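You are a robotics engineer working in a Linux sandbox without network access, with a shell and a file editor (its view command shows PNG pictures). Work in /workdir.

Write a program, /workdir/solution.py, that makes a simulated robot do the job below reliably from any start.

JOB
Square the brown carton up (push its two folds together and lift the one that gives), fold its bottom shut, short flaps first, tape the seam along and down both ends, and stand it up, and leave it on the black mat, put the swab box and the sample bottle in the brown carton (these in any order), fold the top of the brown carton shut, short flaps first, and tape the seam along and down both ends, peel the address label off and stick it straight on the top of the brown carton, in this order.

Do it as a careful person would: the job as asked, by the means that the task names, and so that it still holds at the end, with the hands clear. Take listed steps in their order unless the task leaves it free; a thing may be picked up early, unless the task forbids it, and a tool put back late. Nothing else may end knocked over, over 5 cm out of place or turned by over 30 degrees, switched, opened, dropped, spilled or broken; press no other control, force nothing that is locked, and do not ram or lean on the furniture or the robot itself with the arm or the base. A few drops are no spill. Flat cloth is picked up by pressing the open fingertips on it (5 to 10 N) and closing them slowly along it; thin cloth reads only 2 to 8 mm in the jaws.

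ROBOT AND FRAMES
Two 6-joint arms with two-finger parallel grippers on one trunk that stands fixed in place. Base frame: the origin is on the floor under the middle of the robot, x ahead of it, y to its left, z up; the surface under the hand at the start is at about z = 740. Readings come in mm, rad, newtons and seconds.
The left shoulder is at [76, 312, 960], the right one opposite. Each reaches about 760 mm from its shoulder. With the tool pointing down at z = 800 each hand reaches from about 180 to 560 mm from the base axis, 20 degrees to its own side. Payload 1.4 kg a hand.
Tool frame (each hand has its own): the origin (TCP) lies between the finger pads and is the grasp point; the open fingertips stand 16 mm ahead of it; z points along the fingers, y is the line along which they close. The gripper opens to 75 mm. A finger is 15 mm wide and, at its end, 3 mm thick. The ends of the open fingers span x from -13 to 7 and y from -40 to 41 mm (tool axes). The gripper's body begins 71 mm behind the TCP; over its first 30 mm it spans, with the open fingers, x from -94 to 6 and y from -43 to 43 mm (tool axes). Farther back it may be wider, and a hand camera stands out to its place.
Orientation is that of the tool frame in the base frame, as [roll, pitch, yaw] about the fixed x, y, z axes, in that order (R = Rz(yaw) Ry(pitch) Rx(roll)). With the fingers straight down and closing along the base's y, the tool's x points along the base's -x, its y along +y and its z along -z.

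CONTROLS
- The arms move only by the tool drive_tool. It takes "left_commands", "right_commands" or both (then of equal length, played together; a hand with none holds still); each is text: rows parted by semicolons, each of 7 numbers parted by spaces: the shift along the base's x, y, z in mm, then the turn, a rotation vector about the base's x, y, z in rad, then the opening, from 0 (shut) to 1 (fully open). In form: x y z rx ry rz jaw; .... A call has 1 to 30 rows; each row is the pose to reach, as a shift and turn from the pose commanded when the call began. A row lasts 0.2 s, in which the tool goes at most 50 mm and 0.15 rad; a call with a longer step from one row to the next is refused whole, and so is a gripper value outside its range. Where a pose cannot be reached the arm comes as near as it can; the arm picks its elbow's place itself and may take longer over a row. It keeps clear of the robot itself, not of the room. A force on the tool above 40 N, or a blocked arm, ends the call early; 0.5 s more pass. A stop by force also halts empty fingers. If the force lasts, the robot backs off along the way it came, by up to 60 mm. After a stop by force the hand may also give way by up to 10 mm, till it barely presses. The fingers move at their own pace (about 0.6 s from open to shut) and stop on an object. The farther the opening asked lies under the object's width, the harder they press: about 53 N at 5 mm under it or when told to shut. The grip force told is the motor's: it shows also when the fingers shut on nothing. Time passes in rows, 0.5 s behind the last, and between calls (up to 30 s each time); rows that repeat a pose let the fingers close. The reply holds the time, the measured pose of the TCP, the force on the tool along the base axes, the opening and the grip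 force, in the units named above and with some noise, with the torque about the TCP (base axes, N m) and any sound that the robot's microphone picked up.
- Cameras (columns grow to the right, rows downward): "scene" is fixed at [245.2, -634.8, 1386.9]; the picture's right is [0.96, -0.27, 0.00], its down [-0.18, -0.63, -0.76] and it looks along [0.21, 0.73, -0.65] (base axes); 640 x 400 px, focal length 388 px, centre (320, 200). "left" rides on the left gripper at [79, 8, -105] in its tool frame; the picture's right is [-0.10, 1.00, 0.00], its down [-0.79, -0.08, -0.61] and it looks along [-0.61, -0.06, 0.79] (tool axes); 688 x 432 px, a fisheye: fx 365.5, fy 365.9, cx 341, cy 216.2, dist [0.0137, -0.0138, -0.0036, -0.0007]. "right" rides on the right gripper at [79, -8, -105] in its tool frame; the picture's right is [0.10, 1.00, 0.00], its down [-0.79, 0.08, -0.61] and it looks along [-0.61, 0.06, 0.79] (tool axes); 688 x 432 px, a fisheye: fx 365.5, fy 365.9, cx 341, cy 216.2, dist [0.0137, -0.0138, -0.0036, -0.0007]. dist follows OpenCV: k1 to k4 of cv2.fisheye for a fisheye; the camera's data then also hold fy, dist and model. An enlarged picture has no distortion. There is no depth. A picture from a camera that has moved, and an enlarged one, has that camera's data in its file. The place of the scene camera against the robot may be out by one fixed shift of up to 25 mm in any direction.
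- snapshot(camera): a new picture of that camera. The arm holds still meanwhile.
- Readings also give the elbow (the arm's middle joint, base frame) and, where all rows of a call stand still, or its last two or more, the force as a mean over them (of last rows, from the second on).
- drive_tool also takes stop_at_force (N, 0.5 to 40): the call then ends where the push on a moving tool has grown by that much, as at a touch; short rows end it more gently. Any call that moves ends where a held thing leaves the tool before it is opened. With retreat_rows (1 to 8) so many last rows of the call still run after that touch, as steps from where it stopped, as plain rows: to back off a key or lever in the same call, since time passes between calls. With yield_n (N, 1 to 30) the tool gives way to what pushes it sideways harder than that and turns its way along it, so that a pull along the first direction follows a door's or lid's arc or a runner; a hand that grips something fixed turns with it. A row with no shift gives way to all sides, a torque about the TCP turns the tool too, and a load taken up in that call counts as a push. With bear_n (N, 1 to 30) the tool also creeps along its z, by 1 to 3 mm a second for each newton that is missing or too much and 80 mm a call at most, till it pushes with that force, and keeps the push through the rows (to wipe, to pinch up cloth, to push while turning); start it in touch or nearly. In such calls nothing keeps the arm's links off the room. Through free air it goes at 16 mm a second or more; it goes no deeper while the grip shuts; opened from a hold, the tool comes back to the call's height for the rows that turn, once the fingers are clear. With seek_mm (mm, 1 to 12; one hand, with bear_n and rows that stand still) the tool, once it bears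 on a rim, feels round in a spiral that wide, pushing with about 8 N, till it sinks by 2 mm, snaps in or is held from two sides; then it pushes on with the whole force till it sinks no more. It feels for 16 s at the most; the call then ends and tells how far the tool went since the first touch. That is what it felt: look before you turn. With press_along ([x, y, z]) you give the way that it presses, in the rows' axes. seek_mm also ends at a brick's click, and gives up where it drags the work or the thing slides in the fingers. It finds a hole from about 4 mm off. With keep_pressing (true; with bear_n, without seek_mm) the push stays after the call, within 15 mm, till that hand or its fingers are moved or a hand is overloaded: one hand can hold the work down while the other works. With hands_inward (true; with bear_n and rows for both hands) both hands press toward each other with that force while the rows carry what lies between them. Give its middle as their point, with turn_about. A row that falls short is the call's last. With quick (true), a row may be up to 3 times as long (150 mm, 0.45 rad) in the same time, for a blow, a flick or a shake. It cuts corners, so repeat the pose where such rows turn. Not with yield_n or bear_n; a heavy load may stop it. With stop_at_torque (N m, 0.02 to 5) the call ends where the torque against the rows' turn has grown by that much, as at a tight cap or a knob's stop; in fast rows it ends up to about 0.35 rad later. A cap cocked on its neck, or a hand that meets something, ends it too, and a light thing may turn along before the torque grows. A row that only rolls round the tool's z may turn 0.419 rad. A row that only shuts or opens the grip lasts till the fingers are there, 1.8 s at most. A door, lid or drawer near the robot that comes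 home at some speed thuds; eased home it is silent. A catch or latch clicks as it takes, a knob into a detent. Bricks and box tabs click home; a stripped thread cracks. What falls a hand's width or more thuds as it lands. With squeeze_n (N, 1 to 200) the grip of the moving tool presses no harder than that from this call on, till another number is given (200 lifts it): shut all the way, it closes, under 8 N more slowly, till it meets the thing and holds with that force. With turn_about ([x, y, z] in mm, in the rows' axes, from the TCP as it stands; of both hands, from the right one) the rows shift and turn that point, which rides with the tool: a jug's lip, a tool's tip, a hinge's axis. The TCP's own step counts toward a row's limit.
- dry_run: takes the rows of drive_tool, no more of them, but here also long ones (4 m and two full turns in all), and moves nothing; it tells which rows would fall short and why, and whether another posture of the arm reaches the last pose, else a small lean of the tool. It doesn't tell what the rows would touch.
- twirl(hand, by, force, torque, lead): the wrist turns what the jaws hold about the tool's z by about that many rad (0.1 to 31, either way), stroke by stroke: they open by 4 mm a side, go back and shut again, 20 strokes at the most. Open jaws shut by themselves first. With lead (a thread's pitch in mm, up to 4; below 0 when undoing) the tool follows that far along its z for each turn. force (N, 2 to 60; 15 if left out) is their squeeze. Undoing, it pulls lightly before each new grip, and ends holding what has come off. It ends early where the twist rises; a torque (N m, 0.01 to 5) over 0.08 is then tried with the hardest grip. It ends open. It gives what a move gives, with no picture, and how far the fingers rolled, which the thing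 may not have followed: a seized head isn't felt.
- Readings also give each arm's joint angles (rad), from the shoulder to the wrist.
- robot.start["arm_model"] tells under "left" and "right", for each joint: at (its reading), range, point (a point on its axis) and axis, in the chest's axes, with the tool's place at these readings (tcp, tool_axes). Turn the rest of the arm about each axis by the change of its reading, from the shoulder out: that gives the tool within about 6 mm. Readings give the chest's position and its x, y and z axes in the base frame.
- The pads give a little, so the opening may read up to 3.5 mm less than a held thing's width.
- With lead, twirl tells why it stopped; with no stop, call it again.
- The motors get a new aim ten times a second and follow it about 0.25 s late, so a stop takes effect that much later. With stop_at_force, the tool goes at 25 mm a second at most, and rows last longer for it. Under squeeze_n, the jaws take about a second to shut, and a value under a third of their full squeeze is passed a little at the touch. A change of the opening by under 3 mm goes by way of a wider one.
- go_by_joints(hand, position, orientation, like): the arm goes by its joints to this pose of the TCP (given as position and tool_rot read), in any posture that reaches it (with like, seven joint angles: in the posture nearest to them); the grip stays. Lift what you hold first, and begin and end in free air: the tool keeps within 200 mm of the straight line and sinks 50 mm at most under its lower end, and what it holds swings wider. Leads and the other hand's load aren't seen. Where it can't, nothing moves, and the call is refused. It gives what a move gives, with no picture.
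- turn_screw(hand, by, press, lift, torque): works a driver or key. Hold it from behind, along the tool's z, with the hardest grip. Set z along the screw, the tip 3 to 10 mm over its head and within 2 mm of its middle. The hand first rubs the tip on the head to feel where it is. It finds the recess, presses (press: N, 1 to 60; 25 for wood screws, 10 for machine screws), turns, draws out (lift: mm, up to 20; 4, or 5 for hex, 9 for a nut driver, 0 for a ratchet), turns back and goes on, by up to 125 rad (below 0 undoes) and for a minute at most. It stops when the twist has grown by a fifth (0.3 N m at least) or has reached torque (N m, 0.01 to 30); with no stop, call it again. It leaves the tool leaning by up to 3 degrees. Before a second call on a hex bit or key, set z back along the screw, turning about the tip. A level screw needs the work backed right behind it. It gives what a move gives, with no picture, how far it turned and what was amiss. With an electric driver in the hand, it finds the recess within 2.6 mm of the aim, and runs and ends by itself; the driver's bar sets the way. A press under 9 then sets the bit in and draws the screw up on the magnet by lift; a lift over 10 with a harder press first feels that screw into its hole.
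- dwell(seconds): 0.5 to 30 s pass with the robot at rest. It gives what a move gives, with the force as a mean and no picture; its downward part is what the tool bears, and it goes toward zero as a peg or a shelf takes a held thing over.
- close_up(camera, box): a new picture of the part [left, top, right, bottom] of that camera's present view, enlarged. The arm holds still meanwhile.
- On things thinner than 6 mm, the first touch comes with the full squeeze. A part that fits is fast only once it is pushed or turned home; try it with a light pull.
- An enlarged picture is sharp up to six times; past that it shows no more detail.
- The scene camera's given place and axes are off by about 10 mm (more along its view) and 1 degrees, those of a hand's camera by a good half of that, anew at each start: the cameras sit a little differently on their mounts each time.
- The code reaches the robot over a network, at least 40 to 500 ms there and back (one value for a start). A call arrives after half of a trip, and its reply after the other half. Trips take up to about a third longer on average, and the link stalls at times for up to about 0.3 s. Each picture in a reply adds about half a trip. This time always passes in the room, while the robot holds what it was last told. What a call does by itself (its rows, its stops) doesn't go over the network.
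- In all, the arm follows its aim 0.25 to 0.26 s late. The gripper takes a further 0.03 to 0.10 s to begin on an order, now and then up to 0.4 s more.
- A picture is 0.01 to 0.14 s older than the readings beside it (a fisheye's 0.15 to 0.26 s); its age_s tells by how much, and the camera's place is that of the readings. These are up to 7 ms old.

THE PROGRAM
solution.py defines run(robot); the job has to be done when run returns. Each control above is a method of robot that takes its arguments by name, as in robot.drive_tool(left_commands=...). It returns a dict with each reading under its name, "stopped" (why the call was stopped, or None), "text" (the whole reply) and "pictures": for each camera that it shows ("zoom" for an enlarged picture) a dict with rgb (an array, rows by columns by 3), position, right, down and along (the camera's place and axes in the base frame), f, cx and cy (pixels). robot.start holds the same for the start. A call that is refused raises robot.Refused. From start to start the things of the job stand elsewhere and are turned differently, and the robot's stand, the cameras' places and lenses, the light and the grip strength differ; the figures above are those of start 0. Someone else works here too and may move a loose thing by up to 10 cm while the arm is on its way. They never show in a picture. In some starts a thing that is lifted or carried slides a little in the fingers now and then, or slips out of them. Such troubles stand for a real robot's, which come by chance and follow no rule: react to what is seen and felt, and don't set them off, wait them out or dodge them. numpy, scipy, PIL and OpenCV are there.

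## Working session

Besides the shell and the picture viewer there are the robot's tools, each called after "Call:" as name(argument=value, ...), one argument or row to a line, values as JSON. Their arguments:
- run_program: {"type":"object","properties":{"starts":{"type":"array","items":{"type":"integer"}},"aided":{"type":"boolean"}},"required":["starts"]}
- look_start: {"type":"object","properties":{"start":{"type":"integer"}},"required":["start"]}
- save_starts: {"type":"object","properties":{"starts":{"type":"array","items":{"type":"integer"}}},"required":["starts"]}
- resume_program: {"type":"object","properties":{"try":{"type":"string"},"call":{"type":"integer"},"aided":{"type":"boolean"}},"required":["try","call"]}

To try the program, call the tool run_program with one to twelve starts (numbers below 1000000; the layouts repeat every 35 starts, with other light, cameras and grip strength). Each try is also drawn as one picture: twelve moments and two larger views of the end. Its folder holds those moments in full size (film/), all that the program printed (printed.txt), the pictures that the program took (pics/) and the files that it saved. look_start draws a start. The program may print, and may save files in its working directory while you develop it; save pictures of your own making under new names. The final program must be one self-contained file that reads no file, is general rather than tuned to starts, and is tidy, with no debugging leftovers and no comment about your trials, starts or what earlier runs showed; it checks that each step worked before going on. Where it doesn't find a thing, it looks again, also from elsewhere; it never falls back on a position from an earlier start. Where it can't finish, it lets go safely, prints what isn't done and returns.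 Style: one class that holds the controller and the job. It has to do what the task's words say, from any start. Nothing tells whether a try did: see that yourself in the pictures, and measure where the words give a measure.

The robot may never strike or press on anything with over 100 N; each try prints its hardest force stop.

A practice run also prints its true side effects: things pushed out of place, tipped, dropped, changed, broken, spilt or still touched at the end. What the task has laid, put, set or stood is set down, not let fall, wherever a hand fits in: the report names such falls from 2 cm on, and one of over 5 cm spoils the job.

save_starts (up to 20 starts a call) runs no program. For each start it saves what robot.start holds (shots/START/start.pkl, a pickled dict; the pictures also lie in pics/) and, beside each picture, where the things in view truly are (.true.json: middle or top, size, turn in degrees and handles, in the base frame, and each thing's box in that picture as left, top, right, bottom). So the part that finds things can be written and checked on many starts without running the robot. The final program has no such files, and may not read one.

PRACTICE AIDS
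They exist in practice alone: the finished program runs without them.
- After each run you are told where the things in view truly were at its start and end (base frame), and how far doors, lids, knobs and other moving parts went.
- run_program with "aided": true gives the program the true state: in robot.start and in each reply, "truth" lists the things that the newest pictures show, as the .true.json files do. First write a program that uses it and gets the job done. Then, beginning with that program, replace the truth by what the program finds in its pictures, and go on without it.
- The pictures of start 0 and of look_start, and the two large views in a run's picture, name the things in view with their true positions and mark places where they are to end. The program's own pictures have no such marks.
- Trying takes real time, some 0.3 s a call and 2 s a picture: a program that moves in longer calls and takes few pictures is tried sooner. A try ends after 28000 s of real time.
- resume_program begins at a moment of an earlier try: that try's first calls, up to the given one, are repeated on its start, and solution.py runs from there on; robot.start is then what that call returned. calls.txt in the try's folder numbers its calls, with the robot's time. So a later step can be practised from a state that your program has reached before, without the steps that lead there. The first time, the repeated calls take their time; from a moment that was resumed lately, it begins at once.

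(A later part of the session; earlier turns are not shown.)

```bash
cd /workdir; cat src/d2_pick.py src/d3_carry.py
```

```text
    # ------------------------------------------------------------------------- picking and placing

    def locate(self, hand, name):
        """Finds a thing anew in the hand's view, or else from elsewhere; tells whether the hand is still over it."""
        before, view = self.places[name], self.snap(hand)
        turn, shape = HAUNTS[name][2][2], SHAPES[name]

        def likely(places):
            """What the carton hides is not seen, and a thing is sooner near where it was than far off."""
            sight = np.linspace(view.eye[0], at(places, shape[:2][-1][1].mean(0)), 12, axis=1)
            return (box_gap(sight, -10, self.solids["carton"]) > 0) / (1 + norm((places - before)[:, :2]) / 1000)

        for count, spread in enumerate((130, 150, 300, 450)):
            for far, enough in ((25, 0.68), (spread, 0.58), (15, 0.5)):
                place = self.fit([view], shape, before, (far, far, turn if far == spread else turn / 8), 2000, likely)[0]
                right, seen = fill([view], shape[:2], place)
                self.trace("locate " + name, [view], name, place, place - before, right, seen)
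                if right > enough and seen > 0.3:
                    if name == "gun" and view.eye[1][:, 2] @ rz(place[2]) @ X < 0:
                        place = self.fit([view], shape + BUTT_END, place, (14, 6, 4), 500)[0]
                    self.note(name, place)
                    return count == 0 and (np.abs(place - before) < (20, 20, 12)).all()
            view = self.look(hand, at(before, 770 * Z), novelty=25)
        raise RuntimeError("the %s is not in sight" % name)

    def find(self, hand, name):
        """Looks for a thing if it has slipped out of the hand."""
        if name not in self.solids:
            self.peer(hand, at(self.places[name], 770 * Z))
            self.locate(hand, name)

    def pick(self, hand, name, plan, tightest=-8):
        """Picks a thing up; the plan gives the TCP and the tool's axes in the thing's frame."""
        narrow, squeeze, (least, most) = GRIPS[name]
        self.park(OTHER[hand])
        self.find(hand, name)
        for _ in range(6):
            point, R = plan()
            leeway = self.grasp_leeway(hand, name, self.places[name], point, R)
            opening = narrow + np.clip((leeway - 4) / 37.5, 0, 0.2)
            if leeway < tightest:
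                raise RuntimeError("there is no room to grip the %s" % name)

            def grasp(height):
                return over(on(self.places[name], point, R, opening, point=ZERO), SIDES[hand], height)

            self.travel(hand, grasp(100), hold=1)
            if not self.locate(hand, name):
                continue
            self.reach(within=3, **{hand: grasp(48)})
            if not self.locate(hand, name):
                continue
            self.reach(within=2.5, **{hand: grasp(36)})
            self.reach(9, 2.5, **{hand: grasp(0)})
            width = self.grip(hand, 0, squeeze)
            self.trace("grip " + name, width, leeway)
            if least < width < most:
                self.take(hand, name, point, R)
                lifts = 33 * Z + np.vstack([ZERO, rz(np.arange(0, 360, 45)) @ (20 * X)])
                q, slack = self.joints(hand, shifted(grasp(0), lifts))
                best = (np.minimum(self.room(hand, q), 10) + 30 * np.minimum(slack, 0)).argmax()
                self.move(12, **{hand: shifted(grasp(0), lifts[best], 0)})
                return
            self.grip(hand, opening)
            self.move(**{hand: grasp(60)})
        raise RuntimeError("the %s cannot be gripped" % name)

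    def take(self, hand, name, point, R):
        """From now on the thing counts as a part of the hand."""
        arm = self.arms[hand]
        arm.held, arm.cargo = (name, point, R), np.c_[(BALLS[name][:, :3] - point) @ R, BALLS[name][:, 3]]
        arm.weight, arm.balance = GUN_WEIGHT * (name == "gun"), (GUN_BALANCE - point) @ R
        self.solids.pop(name, None)
        self.homes.setdefault(name, self.places[name])

    def see_gun(self):
        """Sees with the left camera how the gun, held by its neck, has shifted and turned in the fingers."""
        view = self.look("left", self.where("right", 130 * X), distance=(280, 400), steep=(25, 50), inward=(60, 110))
        pose, (point, R) = self.pose("right"), by_the_neck()

        def parts(x):
            return [pose.p + ((corners - point) @ R @ back(ry(x[..., 3])) + x[..., None, :3]) @ pose.R.T
                    for _, corners, _ in SHAPES["gun"]]

        found = climb(lambda x: sum(cover(view, "gaudy", project(view.eye, part)[:, None]) for part in parts(x)),
                      np.zeros(4), (15, 8, 15, 35), self.rng)[0]
        share = fill([view], [("gaudy", parts(found)[1], 1)], ZERO)[0]
        self.trace("held gun", [view], [("gaudy", part, 1) for part in parts(found)], ZERO, found, share)
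        if share < 0.6:
            raise RuntimeError("the tape gun is not in the hand")
        return found

    def lower(self, hand, target):
        """Lowers the held thing until it stands, which comes early if it has slid in the fingers."""
        for height in (36, 29, 22, 15, 9, 3, -2):
            self.move(6, 1, **{hand: shifted(target, height * Z)})
            lag = self.lag(hand, ZERO)[2]
            if lag < -8:
                self.trace("plan", "lower", height, lag)
                self.move(6, 1, **{hand: shifted(target, (height - lag - 4) * Z)})
                return

    def release(self, hand, jaw):
        arm = self.arms[hand]
        arm.held, arm.cargo, arm.weight = None, np.zeros((0, 4)), 0
        self.drive({hand: [self.order(hand, arm.goal)]}, {hand: [arm.jaw]}, 1)
        self.grip(hand, jaw)

    def put(self, hand, place):
        """Sets what the hand holds down on the table."""
        name, point, R = self.arms[hand].held
        target = on(place, point, R, point=ZERO)
        hover = over(shifted(target, 35 * Z), SIDES[hand], 25)
        self.travel(hand, hover)
        self.reach(within=4, **{hand: hover})
        self.lower(hand, target)
        self.release(hand, GRIPS[name][0])
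        self.move(20, **{hand: [shifted(target, 30 * Z), over(target, SIDES[hand], 70)]})
        self.note(name, place)
        self.trace("put " + name, place)

    def grasp_leeway(self, hand, name, place, point, R):
        grasp = on(place, point, R, GRIPS[name][0], point=ZERO)
        return self.leeway({hand: [grasp, shifted(grasp, 35 * Z), over(grasp, SIDES[hand], 100)]}, [name])

    def free_spot(self, name, place):
        """The gap that a thing at these places has to all else, and to the table's edges."""
        mat, balls = self.places["mat"], BALLS[name]
        gap = box_gap(at(place[..., None, :], balls[:, :3]), balls[:, 3], self.obstacles([name]))
        return np.minimum(gap, np.minimum(place[..., 0] - mat[0] + 125, mat[1] + 345 - place[..., 1]))

    def plan_stage(self, grips):
        """A spot near the gun's own where the right hand can take it in these ways, out of the carton's way."""
        mat, home = self.places["mat"], self.homes["gun"]
        way = np.linspace(self.places["carton"], self.taping_site(), 3)
        self.solids["site"] = [solid(place, block(235, 2 * END, TABLE, 790)) for place in way]
        self.solids["site"].append(solid(way[-1], block(2 * SIDE, 2 * END, TABLE, 956)))

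        def leeway(x, y, yaw):
            place = vec(x, y, yaw)
            return np.min([self.free_spot("gun", place)]
                          + [self.grasp_leeway("right", "gun", place, *grip) for grip in grips], 0)

        plans = [self.choose(leeway, (*home[:2], 60 * way), (mat[0] - 90, mat[1] - 480, 80 * way - 45),
                             (mat[0] + 190, mat[1] - 200, 80 * way + 45), 22) for way in (1, -1)]
        del self.solids["site"]
        self.trace("plan", *plans)
        return max(plans, key=lambda plan: min(plan[1], 20))[0]

    def gun_grip(self, *places):
        """A grip on the gun's handle, best on its butt, that suits where it lies and these places; and its leeway."""
        def plan(point, heading, most):
            def grip(pitch, lean):
                return point, rz(heading) @ leaning(-1, pitch, lean)

            def leeway(*settings):
                return np.min([self.grasp_leeway("right", "gun", place, *grip(*settings))
                               for place in (self.places["gun"], *places)], 0)

            settings, gap = self.choose(leeway, (0, 0), -most, most, 15)
            self.trace("plan", "gun grip", heading, settings, gap)
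            return grip(*settings), gap

        plans = []
        for point, heading, *most in ((BUTT, 0, 55, 0), (NECK, 180, 15, 0), (BUTT, 0, 55, 25), (NECK, 180, 15, 25)):
            plans.append(plan(point, heading, np.array(most)))
            if plans[-1][1] > 2:
                break
        return max(plans, key=lambda plan: plan[1])

    def stage_gun(self, grip=by_the_neck()):
        """Turns the gun round on the table, so that the hand can take it with that grip."""
        self.pick("right", "gun", lambda: self.gun_grip()[0])
        self.stage = self.plan_stage([self.arms["right"].held[1:], grip])
        self.put("right", self.stage)

    def take_gun(self, top):
        """Brings the gun to the carton's right end; if it slides more than the arm can make up for, grips it anew."""
        ready, least = self.roller(-END - 45, top - 50, 62), min(0, self.taping_reach(top)[1] - 1)
        for tolerance in (2, 4, 6, 8, 12):
            self.find("right", "gun")
            if self.grasp_leeway("right", "gun", self.places["gun"], *by_the_neck()) < -5:
                self.stage_gun()
            self.pick("right", "gun", by_the_neck)
            self.travel("right", ready, hold=1)
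            along, _, across, turn = self.see_gun()
            for left_over in np.linspace(0, turn, 7):
                self.take("right", "gun", *by_the_neck(turn - left_over, across - 193 * sin(left_over)))
                if self.taping_reach(top)[1] > least:
                    break
            if abs(along - 5) < 13 and abs(left_over) < tolerance:
                return
            self.put("right", self.stage)
        raise RuntimeError("the tape gun keeps sliding in the fingers")

    def return_gun(self):
        home = self.homes["gun"]
        self.find("right", "gun")
        if self.gun_grip(home)[1] < -4:
            self.stage_gun((BUTT, DOWN))
        self.pick("right", "gun", lambda: self.gun_grip(home)[0])
        self.put("right", home)
        self.locate("right", "gun")
        off = self.places["gun"] - home
        if norm(off[:2]) > 25 or abs(wrap(off[2])) > 15:
            raise RuntimeError("the tape gun is not back in its place")

    # ------------------------------------------------------------------------- moving the carton

    def see_carton(self, *shapes, inwards=((50, 110),) * 2):
        """Finds the carton in a picture from each hand; tells which of these shapes it has."""
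        near = self.places["carton"]
        self.views = self.views_of(near, shapes[0][..., 2].max() - 70, inwards)
        fits = [self.fit(self.views, [("brown", shape, 1)], near, (120, 120, 35)) for shape in shapes]
        best = int(np.argmax([score for _, score in fits]))
        self.note("carton", fits[best][0], shapes[best])
        self.trace("see", self.views, [("brown", part, 1) for part in shapes[best].reshape(-1, 8, 3)], fits[best][0], best,
                   [fit[1] / 100 for fit in fits], fill(self.views, [("brown", shapes[best], 1)], fits[best][0]))
        if fill(self.views, [("brown", shapes[best], 1)], fits[best][0])[0] < 0.6:
            raise RuntimeError("the carton is not where it was left")
        return best

    def see_flaps(self, top):
        """Finds the standing carton; tells which of its upper flaps (near, far, short ones) have been folded."""
        states = ((0, 0, 0), (0, 0, 90), (52, 0, 90), (0, 52, 90), (52, 52, 90), (90, 90, 90))
        best = self.see_carton(*(flapped(top, (*state, state[2])) for state in states), inwards=((98, 135), (20, 80)))
        return [angle > 0 for angle in states[best]]

    def site_leeway(self, site):
        return self.clear_of_things(site, rim(2 * SIDE, 2 * END, 770)[0][::3])

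    def taping_site(self):
        """The free place on the mat that suits the arms best for taping."""
        low, high = self.places["mat"][:2] - (60, 92), self.places["mat"][:2] + (80, 75)
        liked = np.clip((np.interp(low[1], (-70, -40), (460, 478)), -75), low, high)
        x, y = self.choose(lambda x, y: self.site_leeway(vec(x, y, 6)), liked, low, high)[0]
        return vec(x, y, np.interp(x, (400, 460), (0.25, 1)) * np.interp(y, (-65, -35), (8, 13)))

    def carry(self, grip, site, lift, landing, stagger=0):
        """Pinches the end walls at the grip, lifts that point and brings it to its landing on the site.

        Off its centre of weight, the lifted carton swings round until the mat stops it.  An untaped one
        leans to the right: the right hand touches it first, and is staggered so as to press it toward square.
        """
        place = self.places["carton"]
        start, end = at(place, grip * X + 7 * Y) + place * Z, at(site, landing * X) + site * Z
        low, rest = grip[2], landing[2]
        stages = ((0, low + 45, (16, 36), 0), (0, low, (11, 23), 0), (0, low, (11, 0), 0), (0, low, (0, 0), 0),
                  (0, low, (0, 0), 7), (0.3, (low + lift) / 2, (0, 0), 7), (0.8, lift, (0, 0), 7), (1, lift, (0, 0), 7),
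                  (1, rest - 2, (0, 0), 7), (1, rest, (0, 0), 0), (1, rest, (20, 20), 0), (1, rest + 45, (26, 26), 0))

        def ways(first, last):
            return both(lambda side: [
                pinch(start + share * (end - start), side, z * Z - side * stagger * vec(share, 0, 1 - share) / 2,
                      first + share * (last - first), offs[side < 0], force) for share, z, offs, force in stages])

        pitches, leeway = self.choose(lambda *pitches: self.leeway(ways(*pitches), ["carton"]),
                                      (25, 10), (0, -10), (55, 50), 18)
        self.trace("plan", site, pitches, leeway)
        way = ways(*pitches)

        def play(speed, first, last):
            self.move(speed, 3, **{hand: way[hand][first:last] for hand in SIDES})
            self.trace("carry", last)
            return norm(self.where("left", CORNER) - self.where("right", CORNER)) - 2 * END

        self.bring(**{hand: way[hand][0] for hand in SIDES})
        self.reach(within=3, **{hand: way[hand][1] for hand in SIDES})
        if abs(play(6, 2, 5)) < 15:
            play(10, 5, 8)
            play(7, 8, 9)
            play(9, 9, None)
            self.places["carton"] = site
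        else:
            self.move(9, **{hand: way[hand][1::-1] for hand in SIDES})
        self.solids["carton"] = [solid(self.places["carton"], block(200, 2 * END, TABLE, rest + 90))]

    def stand(self):
        """Stands the lying tube on its top flaps, square and at the taping site."""
        site = self.taping_site()
        for _ in range(8):
            place, angle, shape = self.see_tube(self.places["carton"], lying_tube, standing_tube)
            if shape is standing_tube:
                if abs(angle - 90) < 8 and (np.abs(place - site) < (14, 14, 5)).all():
                    return
                self.true_up(place, angle, site)
            elif angle < 78:
                self.square()
            else:
                self.carry(vec(-38, 0, 790), site, 914, vec(-25.5, 0, 900.5), np.clip(50 - angle / 2, -4, 8))
        raise RuntimeError("the carton does not stand square")

    def true_up(self, place, angle, site):
        """Takes the standing tube by its short flaps to the site, and there bends it a little past square."""
        past = np.clip(162 - 0.8 * angle, 75, 112)
        stages = ((place, angle, 1020, 0.8), (place, angle, 962, 0.8), (place, angle, 962, 0), (site, past, 964, 0),
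                  (site, 90, 964, 0), (site, 90, 962, 0.5), (site, 90, 1015, 0.5))

        def ways(pitch):
            return both(lambda side: [on(spot, vec(0, 101.5 * side, z), rz(bend - 90) @ leaning(side, pitch, 0), jaw,
                                         point=ZERO) for spot, bend, z, jaw in stages])

        pitch, leeway = self.choose(lambda pitch: self.leeway(ways(pitch), ["carton"]), [15], [10], [50], 15)
        self.trace("plan", pitch, leeway)
        way = ways(pitch[0])
        self.bring(**{hand: way[hand][0] for hand in SIDES})
        for first, last, hold in ((1, 2, 1), (2, 3, 4), (3, 4, 15), (4, 6, 3), (6, 7, 0)):
            self.move(9, hold, **{hand: way[hand][first:last] for hand in SIDES})
            self.trace("true", last)
        self.note("carton", site, standing_tube(90))

    def slide(self, site, shape, near=(14, 14, 5), enough=lambda: False):
        """Slides the standing carton until it is so near to a site, or stands well enough."""
        for leniency in (1, 1, 1.3, 1.6, 2):
            if enough() or (np.abs(self.places["carton"] - site) < leniency * np.array(near)).all():
                return
            self.carry(815 * Z, site, 815, 815 * Z)
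            self.see_carton(shape)
        raise RuntimeError("the carton does not come to its place")

    def turn_over(self):
        """Turns the carton over toward the far side, in two quarters, and stands it where it is to be filled."""
        site = self.loading_site()
        for _ in range(10):
            if self.see_carton(TALL, LYING):
                self.carry(vec(-5, 0, 785), site, 851, vec(-30.5, 0, 834))
            elif self.tape_lengths(BOTTOM)[0] > 100:
                self.carry(vec(-48, 0, 843), (self.places["carton"] + site) / 2 + 10 * X, 906, vec(-14, 0, 863.5))
            elif (np.abs(self.places["carton"] - site) > (25, 25, 10)).any():
                self.carry(815 * Z, site, 815, 815 * Z)
            else:
                return
        raise RuntimeError("the carton does not turn over")
```

```bash
cd /workdir; cat src/d4_fold.py src/d5_tape.py src/d9_work.py src/e_run.py
```

```text
    # ------------------------------------------------------------------------- folding

    def tip_on(self, flap, angle, force=0, off=0):
        """Shut fingertips on a flap that is bent in by that angle."""
        along, normal = Z * cos(angle) - flap.out * sin(angle), Z * sin(angle) + flap.out * cos(angle)
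        spot = flap.hinge + np.interp(angle, (45, 90), (54, flap.lever)) * along + (4 + off) * normal
        return on(self.places["carton"], spot, flap.axes(angle), 0, -force * normal)

    def over_flap(self, flap, angle=0):
        return shifted(self.tip_on(flap, angle, off=22), 45 * Z)

    def fold(self, goal, stride, most, **flaps):
        """Bends a flap inward under each hand's tips, in step; gives the angles that they came to."""
        place = self.places["carton"]

        def bent(hand):
            lever = (self.where(hand) - at(place, flaps[hand].hinge)) @ rz(place[2])
            return wrap(atan(-lever @ flaps[hand].out, lever[2]) - 86) + 90

        self.reach(within=3, **{hand: self.tip_on(flap, 0, off=18) for hand, flap in flaps.items()})
        angle, forces, history = 0, np.full(len(flaps), 2.0), []
        for _ in range(30):
            pushes = {hand: self.tip_on(flaps[hand], angle, force) for hand, force in zip(flaps, forces)}
            self.move(7, 1, **pushes)
            reached = np.array([bent(hand) for hand in flaps])
            self.trace("fold", angle, reached, forces)
            history.append(reached.min())
            stalled = len(history) > 4 and forces.max() >= most and history[-1] < history[-3] + 2
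            if reached.min() > goal - 4 or stalled:
                break
            forces = np.clip(forces + 0.15 * (angle - reached), 0, most)
            angle = min(goal, reached.min() + stride)
        self.move(7, 29, **pushes)
        return reached

    def lift_off(self, height, *hands):
        self.move(12, **{hand: aim(vec(*self.where(hand)[:2], height), self.pose(hand, self.arms[hand].goal).R)
                         for hand in hands})
        self.trace("off")

    def fold_short(self, top):
        """Bends the short flaps so far in that they spring back to level; the contents may stop the left one."""
        self.see_flaps(top)
        place = self.places["carton"]

        def flap(side, pitch):
            return SimpleNamespace(
                hinge=vec(1.4 * pitch - 45, 101.5 * side, top - 4.5), out=side * Y, lever=54,
                axes=lambda angle: leaning(side, pitch, np.interp(angle, (0, 90, 135, 165), (50, 25, 15, 5))))

        def leeway(pitch):
            return self.leeway(both(lambda side: [
                on(place, vec(-35, side * y, top + z), flap(side, pitch).axes(angle), 0)
                for angle, y, z in ((0, 127, 95), (90, 48, 0), (150, 72, -50), (150, 72, 80))]), ["carton"])

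        pitch = self.choose(leeway, [8], [5], [22], 12)[0][0]
        flaps = both(lambda side: flap(side, pitch))
        self.trace("plan", pitch, leeway(np.array([pitch])))
        self.bring(**{hand: self.over_flap(flaps[hand]) for hand in SIDES})
        reached = self.fold(154, 28, 6, **flaps)
        self.lift_off(top + 80, *SIDES)
        if (reached < (125, 143)).any():
            raise RuntimeError("the short flaps do not bend in")

    def long_flap(self, hand, top, ys, lever=54, others=(0, 0), beside=None):
        """The near flap for the left hand or the far one for the right, with the hand's best pose on it.

        The other flap goes through a range of angles meanwhile; beside is where the other hand will be.
        """
        place, side = self.places["carton"], SIDES[hand]
        walls = [solid(place, block(2 * SIDE, 2 * END, TABLE, top))]
        own, other = ([solid(place, block(BOARD + FLAP * sin(angle), 2 * END, top, top + FLAP * cos(angle),
                                          way * (FLAP * sin(angle) / 2 - 71.5))) for angle in angles]
                      for way, angles in ((side, [0]), (-side, np.linspace(*others, 4))))

        def flap(y, pitch, lean, roll):
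            return SimpleNamespace(hinge=vec(-71.5 * side, y, top - 1.5), out=-side * X, lever=lever,
                                   axes=lambda angle: leaning(side, pitch, lean) @ rz(roll))

        def leeway(*settings):
            over_it, upright = self.over_flap(flap(*settings)), self.tip_on(flap(*settings), 0)
            down = self.tip_on(flap(*settings), 90)
            gaps = [self.leeway({hand: [over_it, upright]}, ["carton"], work=walls + own + other[:1]),
                    self.leeway({hand: [down, shifted(down, 85 * Z)]}, ["carton"], work=walls + other)]
            return np.min(gaps + [self.apart({hand: down, OTHER[hand]: beside}) - 8] if beside else gaps, 0)

        liked = (40, 35, 0) if hand == "left" else (15, 42, 0)
        settings, gap = self.choose(leeway, (ys[-1], *liked), (ys[0], 5, 15, -90), (ys[-1], 60, 58, 90), 16)
        self.trace("plan", hand, settings, gap)
        return flap(*settings)

    def fold_together(self, top):
        """Folds both long flaps at once, so that the pushes on the empty carton cancel."""
        far = self.long_flap("right", top, [0], others=(90, 90))
        near = self.long_flap("left", top, [0], others=(90, 90), beside=self.tip_on(far, 90))
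        self.bring(left=self.over_flap(near), right=self.over_flap(far))
        self.fold(90, 14, 10, left=near, right=far)
        self.lift_off(top + 85, *SIDES)

    def fold_braced(self, top):
        """Folds the far flap while the left hand, astride the near one, backs the wall and holds a short flap down."""
        place = self.places["carton"]

        def brace(pitch, lean):
            R = leaning(1, pitch, lean) @ rz(90)
            return [on(place, vec(22.5 * cos(pitch) - SIDE - off, 72, top - 9 - 22.5 * sin(pitch)) - far * R[..., 2],
                       R, 0.6, point=CORNER) for far, off in ((90, 4), (30, 10), (0, 8), (0, 0))]

        way = brace(*self.choose(lambda *settings: self.leeway({"left": brace(*settings)}, ["carton"]),
                                 (16, 55), (5, 50), (22, 62), 12)[0])
        far = self.long_flap("right", top, (20, 55), beside=way[-1])
        self.bring(left=way[0], right=self.over_flap(far))
        self.reach(within=3, left=way[1])
        self.move(7, 1, left=way[2:])
        self.trace("brace", self.lag("left"))
        self.fold(90, 18, 9, right=far)
        self.move(12, left=way[2::-1], right=shifted(self.tip_on(far, 90), 85 * Z))

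    def fold_held(self, top, hand):
        """Folds the hand's long flap while the other hand holds the carton down by the folded one."""
        holder = OTHER[hand]
        folded = self.long_flap(holder, top, (-25, 25), 32, (0, 70))
        held = self.tip_on(folded, 90)
        flap = self.long_flap(hand, top, folded.hinge[1:2], others=(90, 90), beside=held)
        self.bring(**{holder: self.over_flap(folded, 45), hand: self.over_flap(flap)})
        self.reach(within=3, **{holder: self.tip_on(folded, 45, off=8)})
        self.move(7, 2, **{holder: [self.tip_on(folded, 65, 3), self.tip_on(folded, 90, 8),
                                    pressing(held, -3 * folded.out - 27 * Z)]})
        self.trace("held", self.lag(holder))
        self.fold(90, 18, 9, **{hand: flap})
        self.lift_off(top + 85, *SIDES)

    def fold_long(self, top):
        """Folds the long flaps down on the short ones; let go, they spring half open."""
        for _ in range(5):
            near, far, _ = self.see_flaps(top)
            if near and far:
                return self.slide(self.taping_site(), flapped(top, (52, 52, 90, 90)), (7, 8, 3), lambda: self.tapeable(top))
            if near or far:
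                self.fold_held(top, "right" if near else "left")
            elif top == BOTTOM:
                self.fold_together(top)
            else:
                self.fold_braced(top)
        raise RuntimeError("the long flaps do not go down")

    # ------------------------------------------------------------------------- taping

    def roller(self, y, z, slant, force=ZERO):
        """The gun's roller over the carton's seam; at a slant of 90 the gun hangs straight down."""
        point, R = (self.arms["right"].held or by_the_neck())[-2:]
        axes = rx(90 - slant) @ leaning(-1, 90, 0) @ by_the_neck()[1].T
        return on(self.places["carton"], vec(0, y, z), axes @ R, None, force, (ROLLER - point) @ R)

    def roll(self, y, z, slant, press=ZERO, pull=ZERO, speed=7):
        """Moves the roller while it presses on the carton and pulls at the tape; gives what was heard."""
        target = self.roller(y, z, slant, press + pull)
        heard = self.move(speed, 1, right=target)
        self.trace("roll", y, z, slant, self.lag("right", target.point), heard)
        self.trim("right", target.point, rz(self.places["carton"][2]) @ unit(press), 0.6)
        return heard

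    def hold_down(self, target, hints=()):
        """Presses the left hand's tips on the carton; gives the way by which it came."""
        way = self.travel("left", shifted(target, 65 * Z), hints=hints)
        self.reach(within=3, left=shifted(target, 55 * Z))
        self.move(8, 2, left=[target, pressing(target, -22 * Z)])
        self.trace("hold", self.lag("left"))
        return way

    def tape_lengths(self, top):
        """How much tape the latest pictures show on both sides of the seam: along it, down the left and right ends."""
        place, across, down = self.places["carton"], (-7, 7), np.arange(top - 1, top - 44, -2)
        lengths = []
        for normal, points in ((Z, grid(across, np.arange(1 - END, END, 2), [top])), (Y, grid(across, [END], down)),
                               (-Y, grid(across, [-END], down))):
            spots = at(place, points).reshape(2, -1, 3)
            taped = np.zeros(spots.shape[:2], bool)
            for view in self.views:
                if unit(view.eye[0] - spots[0, 0]) @ rz(place[2]) @ normal > 0.2:
                    taped |= sample(evidence(view, "gaudy"), project(view.eye, spots).clip(-1, WIDTH)) > 0
            lengths.append(2 * int(taped.all(0).sum()))
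        self.trace("plan", "tape", lengths)
        return np.array(lengths)

    def check_tape(self, top):
        """Glare or a slanting view may hide the tape, so an end that shows too little is looked at again."""
        self.see_carton(block(2 * SIDE, 2 * END, MAT_TOP, top))
        for again in (True, True, False):
            short = self.tape_lengths(top) < (170, 30, 30)
            if not short.any():
                return
            for (hand, side), missing in zip(SIDES.items(), short[0] | short[1:]):
                if again and missing:
                    self.views.append(self.look(hand, at(self.places["carton"], (0, side * END, top - 20)), novelty=25,
                                                distance=(230, 380), steep=(30, 55), inward=(55, 115)))
        self.taped = None
        raise RuntimeError("the tape does not cover the seam and both ends")

    def taping_reach(self, top):
        """The gun's slant for the left end, and the least slack that the right arm has on its whole way."""
        slants = np.arange(170, 149, -2.5)
        slack = np.min([self.joints("right", self.roller(END + y, top + z, slants))[1]
                        for y, z in ((15, 12), (15, -70), (28, -45))], 0)
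        ends = (-END - 45, top - 50, 62), (-END - 12, top - 56, 62), (END + 22, top + 18, 140), (END + 57, top + 60, 110)
        return (slants[np.argmax(np.minimum(slack, 3.5))],
                min(slack.max(), *(self.joints("right", self.roller(*end))[1] for end in ends)))

    def tapeable(self, top):
        """Whether the carton stands where the right arm reaches all, and low enough for the left one to pass over it."""
        (slant, slack), off = self.taping_reach(top), self.places["carton"] - self.taping_site()
        return slack > 2 and slant >= 155 - 5 * (top == TOP) and (np.abs(off) < (45, 45, 12)).all() and off[2] < 5 + off[0] / 6

    def tape(self, top):
        """Runs one strip up the right end, along the seam and down the left end, and cuts it."""
        self.take_gun(top)
        hold = on(self.places["carton"], top * Z, rz(-90) @ leaning(1, 45, 0), 0.9)
        self.hold_down(hold)
        self.tape_up(top)
        self.move(12, left=[hold, shifted(hold, 30 * Z)])
        self.travel("left", vec(25, -15, 105, 78, 0, 0), 0)
        slant = self.taping_reach(top)[0]
        self.tape_along(top, slant)
        self.tape_down(top, slant)
        self.taped = top
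        self.put("right", self.stage)

    def tape_up(self, top):
        """Sticks the tape to the right end, rolls up it, and lifts the roller over the edge onto the seam."""
        wall, level = -END - ROLLER_RADIUS, top + ROLLER_RADIUS
        for _ in range(2):
            self.roll(wall - 20, top - 56, 62, speed=15)
        for force in (5.5, 7, 8.5):
            self.roll(wall, top - 56, 62, force * Y, speed=5)
            if "rip" in self.roll(wall, top - 36, 62, force * Y, Z, 5):
                break
        else:
            raise RuntimeError("the tape does not stick")
        self.roll(wall, top - 13, 62, 5.5 * Y, 1.5 * Z, 5)
        self.roll(wall - 2, top, 62, speed=5)
        self.roll(wall - 2, level + 10, 62)
        self.roll(14 - END, level + 10, 62)
        self.roll(16 - END, level, 62, -7 * Z, 0.5 * Y, 5)
        self.lay(level, 45 - END)

    def lay(self, level, goal):
        """Rolls on along the seam; where no tape is heard to unroll, it goes back and presses harder."""
        def roll(y, force, pull):
            return self.roll(y, level, np.interp(y, (45 - END, END - 42, END - 12), (62, 120, 130)), -force * Z, pull * Y)

        for force in PRESSES:
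            if force > PRESSES[0]:
                roll(max(goal - 60, 14 - END), force, -1.5)
            if "rip" in roll(goal, force, 1.5):
                return
        raise RuntimeError("the tape does not follow the roller")

    def tape_along(self, top, slant):
        """Rolls along the seam and past the far edge, and slants the gun for the way down."""
        level = top + ROLLER_RADIUS
        for y in np.linspace(75 - END, END - 12, 5):
            self.lay(level, y)
        self.roll(END - 10, level + 5, 135)
        self.roll(END + 22, level + 5, 140)
        self.roll(END + 22, top - 10, slant)

    def tape_down(self, top, slant):
        """Rolls down the left end while the left arm reaches over the right one and holds the carton; then cuts."""
        place, wall = self.places["carton"], END + ROLLER_RADIUS

        def hold(x, y, heading, pitch, roll):
            return on(place, vec(x, y, top), rz(heading) @ leaning(1, pitch, 0) @ rz(roll), 0)

        def leeway(*settings):
            return self.leeway({"left": [shifted(hold(*settings), z * Z) for z in (-15, 65)]}, ["carton"], True)

        settings, gap = self.choose(leeway, (0, 0, -40, 35, 0), (-30, -60, -90, 10, -90), (30, 40, 10, 45, 90), 35)
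        self.trace("plan", slant, settings, gap)
        arch = [(a, *rest, 0, 0) for a in (25, -15, -45) for rest in ((-25, 75, 45), (-5, 50, 45), (15, 40, 55))]
        way = self.hold_down(hold(*settings), arch)
        for depth in (13, 28, 45):
            self.roll(wall, top - depth, slant, -5.5 * Y, -2 * Z, 5)
        self.roll(wall + 14, top - 45, slant)
        self.move(12, left=[hold(*settings), shifted(hold(*settings), 65 * Z)])
        self.travel("left", way[0], hints=[*way, *arch])
        self.move(15, right=[self.roller(wall + 25, top - 40, 135), self.roller(wall + 45, top + 60, 110)])

    # ------------------------------------------------------------------------- the job

    def bring_to_taping_site(self):
        self.see_carton(TALL)
        self.slide(self.taping_site(), TALL)

    def settle_on_mat(self):
        """Slides the carton in if a corner stands over the mat's edge."""
        place, mat = self.places["carton"], self.places["mat"]
        if (np.abs(at(place, SHUT) - mat * (1, 1, 0))[:, :2] > np.array(MAT_SIZE) / 2 - 1).any():
            self.slide(mat + (place - mat).clip((-45, -65, 0), (45, 65, 0)), SHUT, (12, 12, 6))

    def close(self, top):
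        if self.taped != top:
            self.fold_long(top)
            self.tape(top)
        self.check_tape(top)

    def steps(self):
        return [("survey the table", self.survey),
                ("bring the contents near", lambda: self.fetch(*HANDLES)),
                ("square the carton up", self.square),
                ("lay the tape gun ready", self.stage_gun),
                ("stand the carton on end", self.stand),
                ("fold the short bottom flaps", lambda: self.fold_short(BOTTOM)),
                ("fold and tape the long bottom flaps", lambda: self.close(BOTTOM)),
                ("stand the carton up", self.turn_over),
                ("put the swab box in", lambda: self.stow("box")),
                ("put the sample bottle in", lambda: self.stow("bottle")),
                ("slide the carton back", self.bring_to_taping_site),
                ("fold the short top flaps", lambda: self.fold_short(TOP)),
                ("fold and tape the long top flaps", lambda: self.close(TOP)),
                ("leave the carton on the mat", self.settle_on_mat),
                ("stick the label on", self.label),
                ("put the tape gun back", self.return_gun)]

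    def withdraw(self, hand):
        """Stops pressing, frees fingers that are shut on the carton and lifts the hand out of the things."""
        arm, pose = self.arms[hand], self.pose(hand)
        arm.goal, arm.force, arm.bias = arm.q, ZERO, np.zeros(6)
        if arm.held and arm.width < GRIPS[arm.held[0]][2][0] - 4:
            name, point, R = arm.held
            axes = pose.R @ R.T
            self.places[name] = vec(*(pose.p - axes @ (point * (1, 1, 0)))[:2], atan(axes[1, 0], axes[0, 0]))
            self.release(hand, 0)
        elif not len(arm.cargo) and arm.jaw == 0 and arm.width > 2:
            self.release(hand, min(1, arm.width / 75 + 0.2))
        lifts = aim(pose.p + np.arange(0, 180, 15)[:, None] * Z, pose.R, point=ZERO)
        q, slack = self.joints(hand, lifts)
        enough = (self.room(hand, q, ignore=["arm"]) > 12) | np.r_[slack[1:] < 0, True]
        self.move(10, **{hand: aim(lifts.p[enough.argmax()], pose.R, point=ZERO)})

    def put_away(self, hand):
        """Sets what the hand holds down where it came from, and parks the arm."""
        arm = self.arms[hand]
        if arm.held:
            self.put(hand, self.places[arm.held[0]])
        self.park(hand)
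        self.rest(hand)

    def recover(self):
        """Brings both arms to rest, clear of everything."""
        if "mat" in self.places:
            for _ in range(3):
                if all([self.attempt(lambda: action(hand)) for action in (self.withdraw, self.put_away) for hand in SIDES]):
                    break
        if "gun" in self.homes and not self.arms["right"].held:
            self.attempt(lambda: self.find("right", "gun"))

    @staticmethod
    def attempt(action):
        try:
            action()
        except Exception as trouble:
            print("Trouble:", trouble)
            return False
        return True

    def give_up(self):
        """Leaves the label on its feeder and the gun in its place."""
        if len(self.arms["left"].cargo) and not self.arms["left"].held:
            self.travel("left", on(self.places["label"], vec(-50, -20, 880), leaning(1, 58, 0) @ rz(-90)))
            self.release("left", 0.5)
        if "gun" in self.homes and abs(wrap(self.places["gun"][2] - self.homes["gun"][2])) > 15:
            self.return_gun()

    def persist(self, step):
        """Each step looks at how things stand, so one that fails can be begun again once the hands are free."""
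        for _ in range(5):
            if self.attempt(step):
                return True
            self.recover()
            if any(arm.held for arm in self.arms.values()):
                break
        return False

    def work(self):
        steps = self.steps()
        for number, (_, step) in enumerate(steps):
            if not self.persist(step):
                self.attempt(self.give_up)
                print("Not done: " + "; ".join(name for name, _ in steps[number:]))
                break
        self.recover()


def run(robot):
    Packer(robot).work()
```

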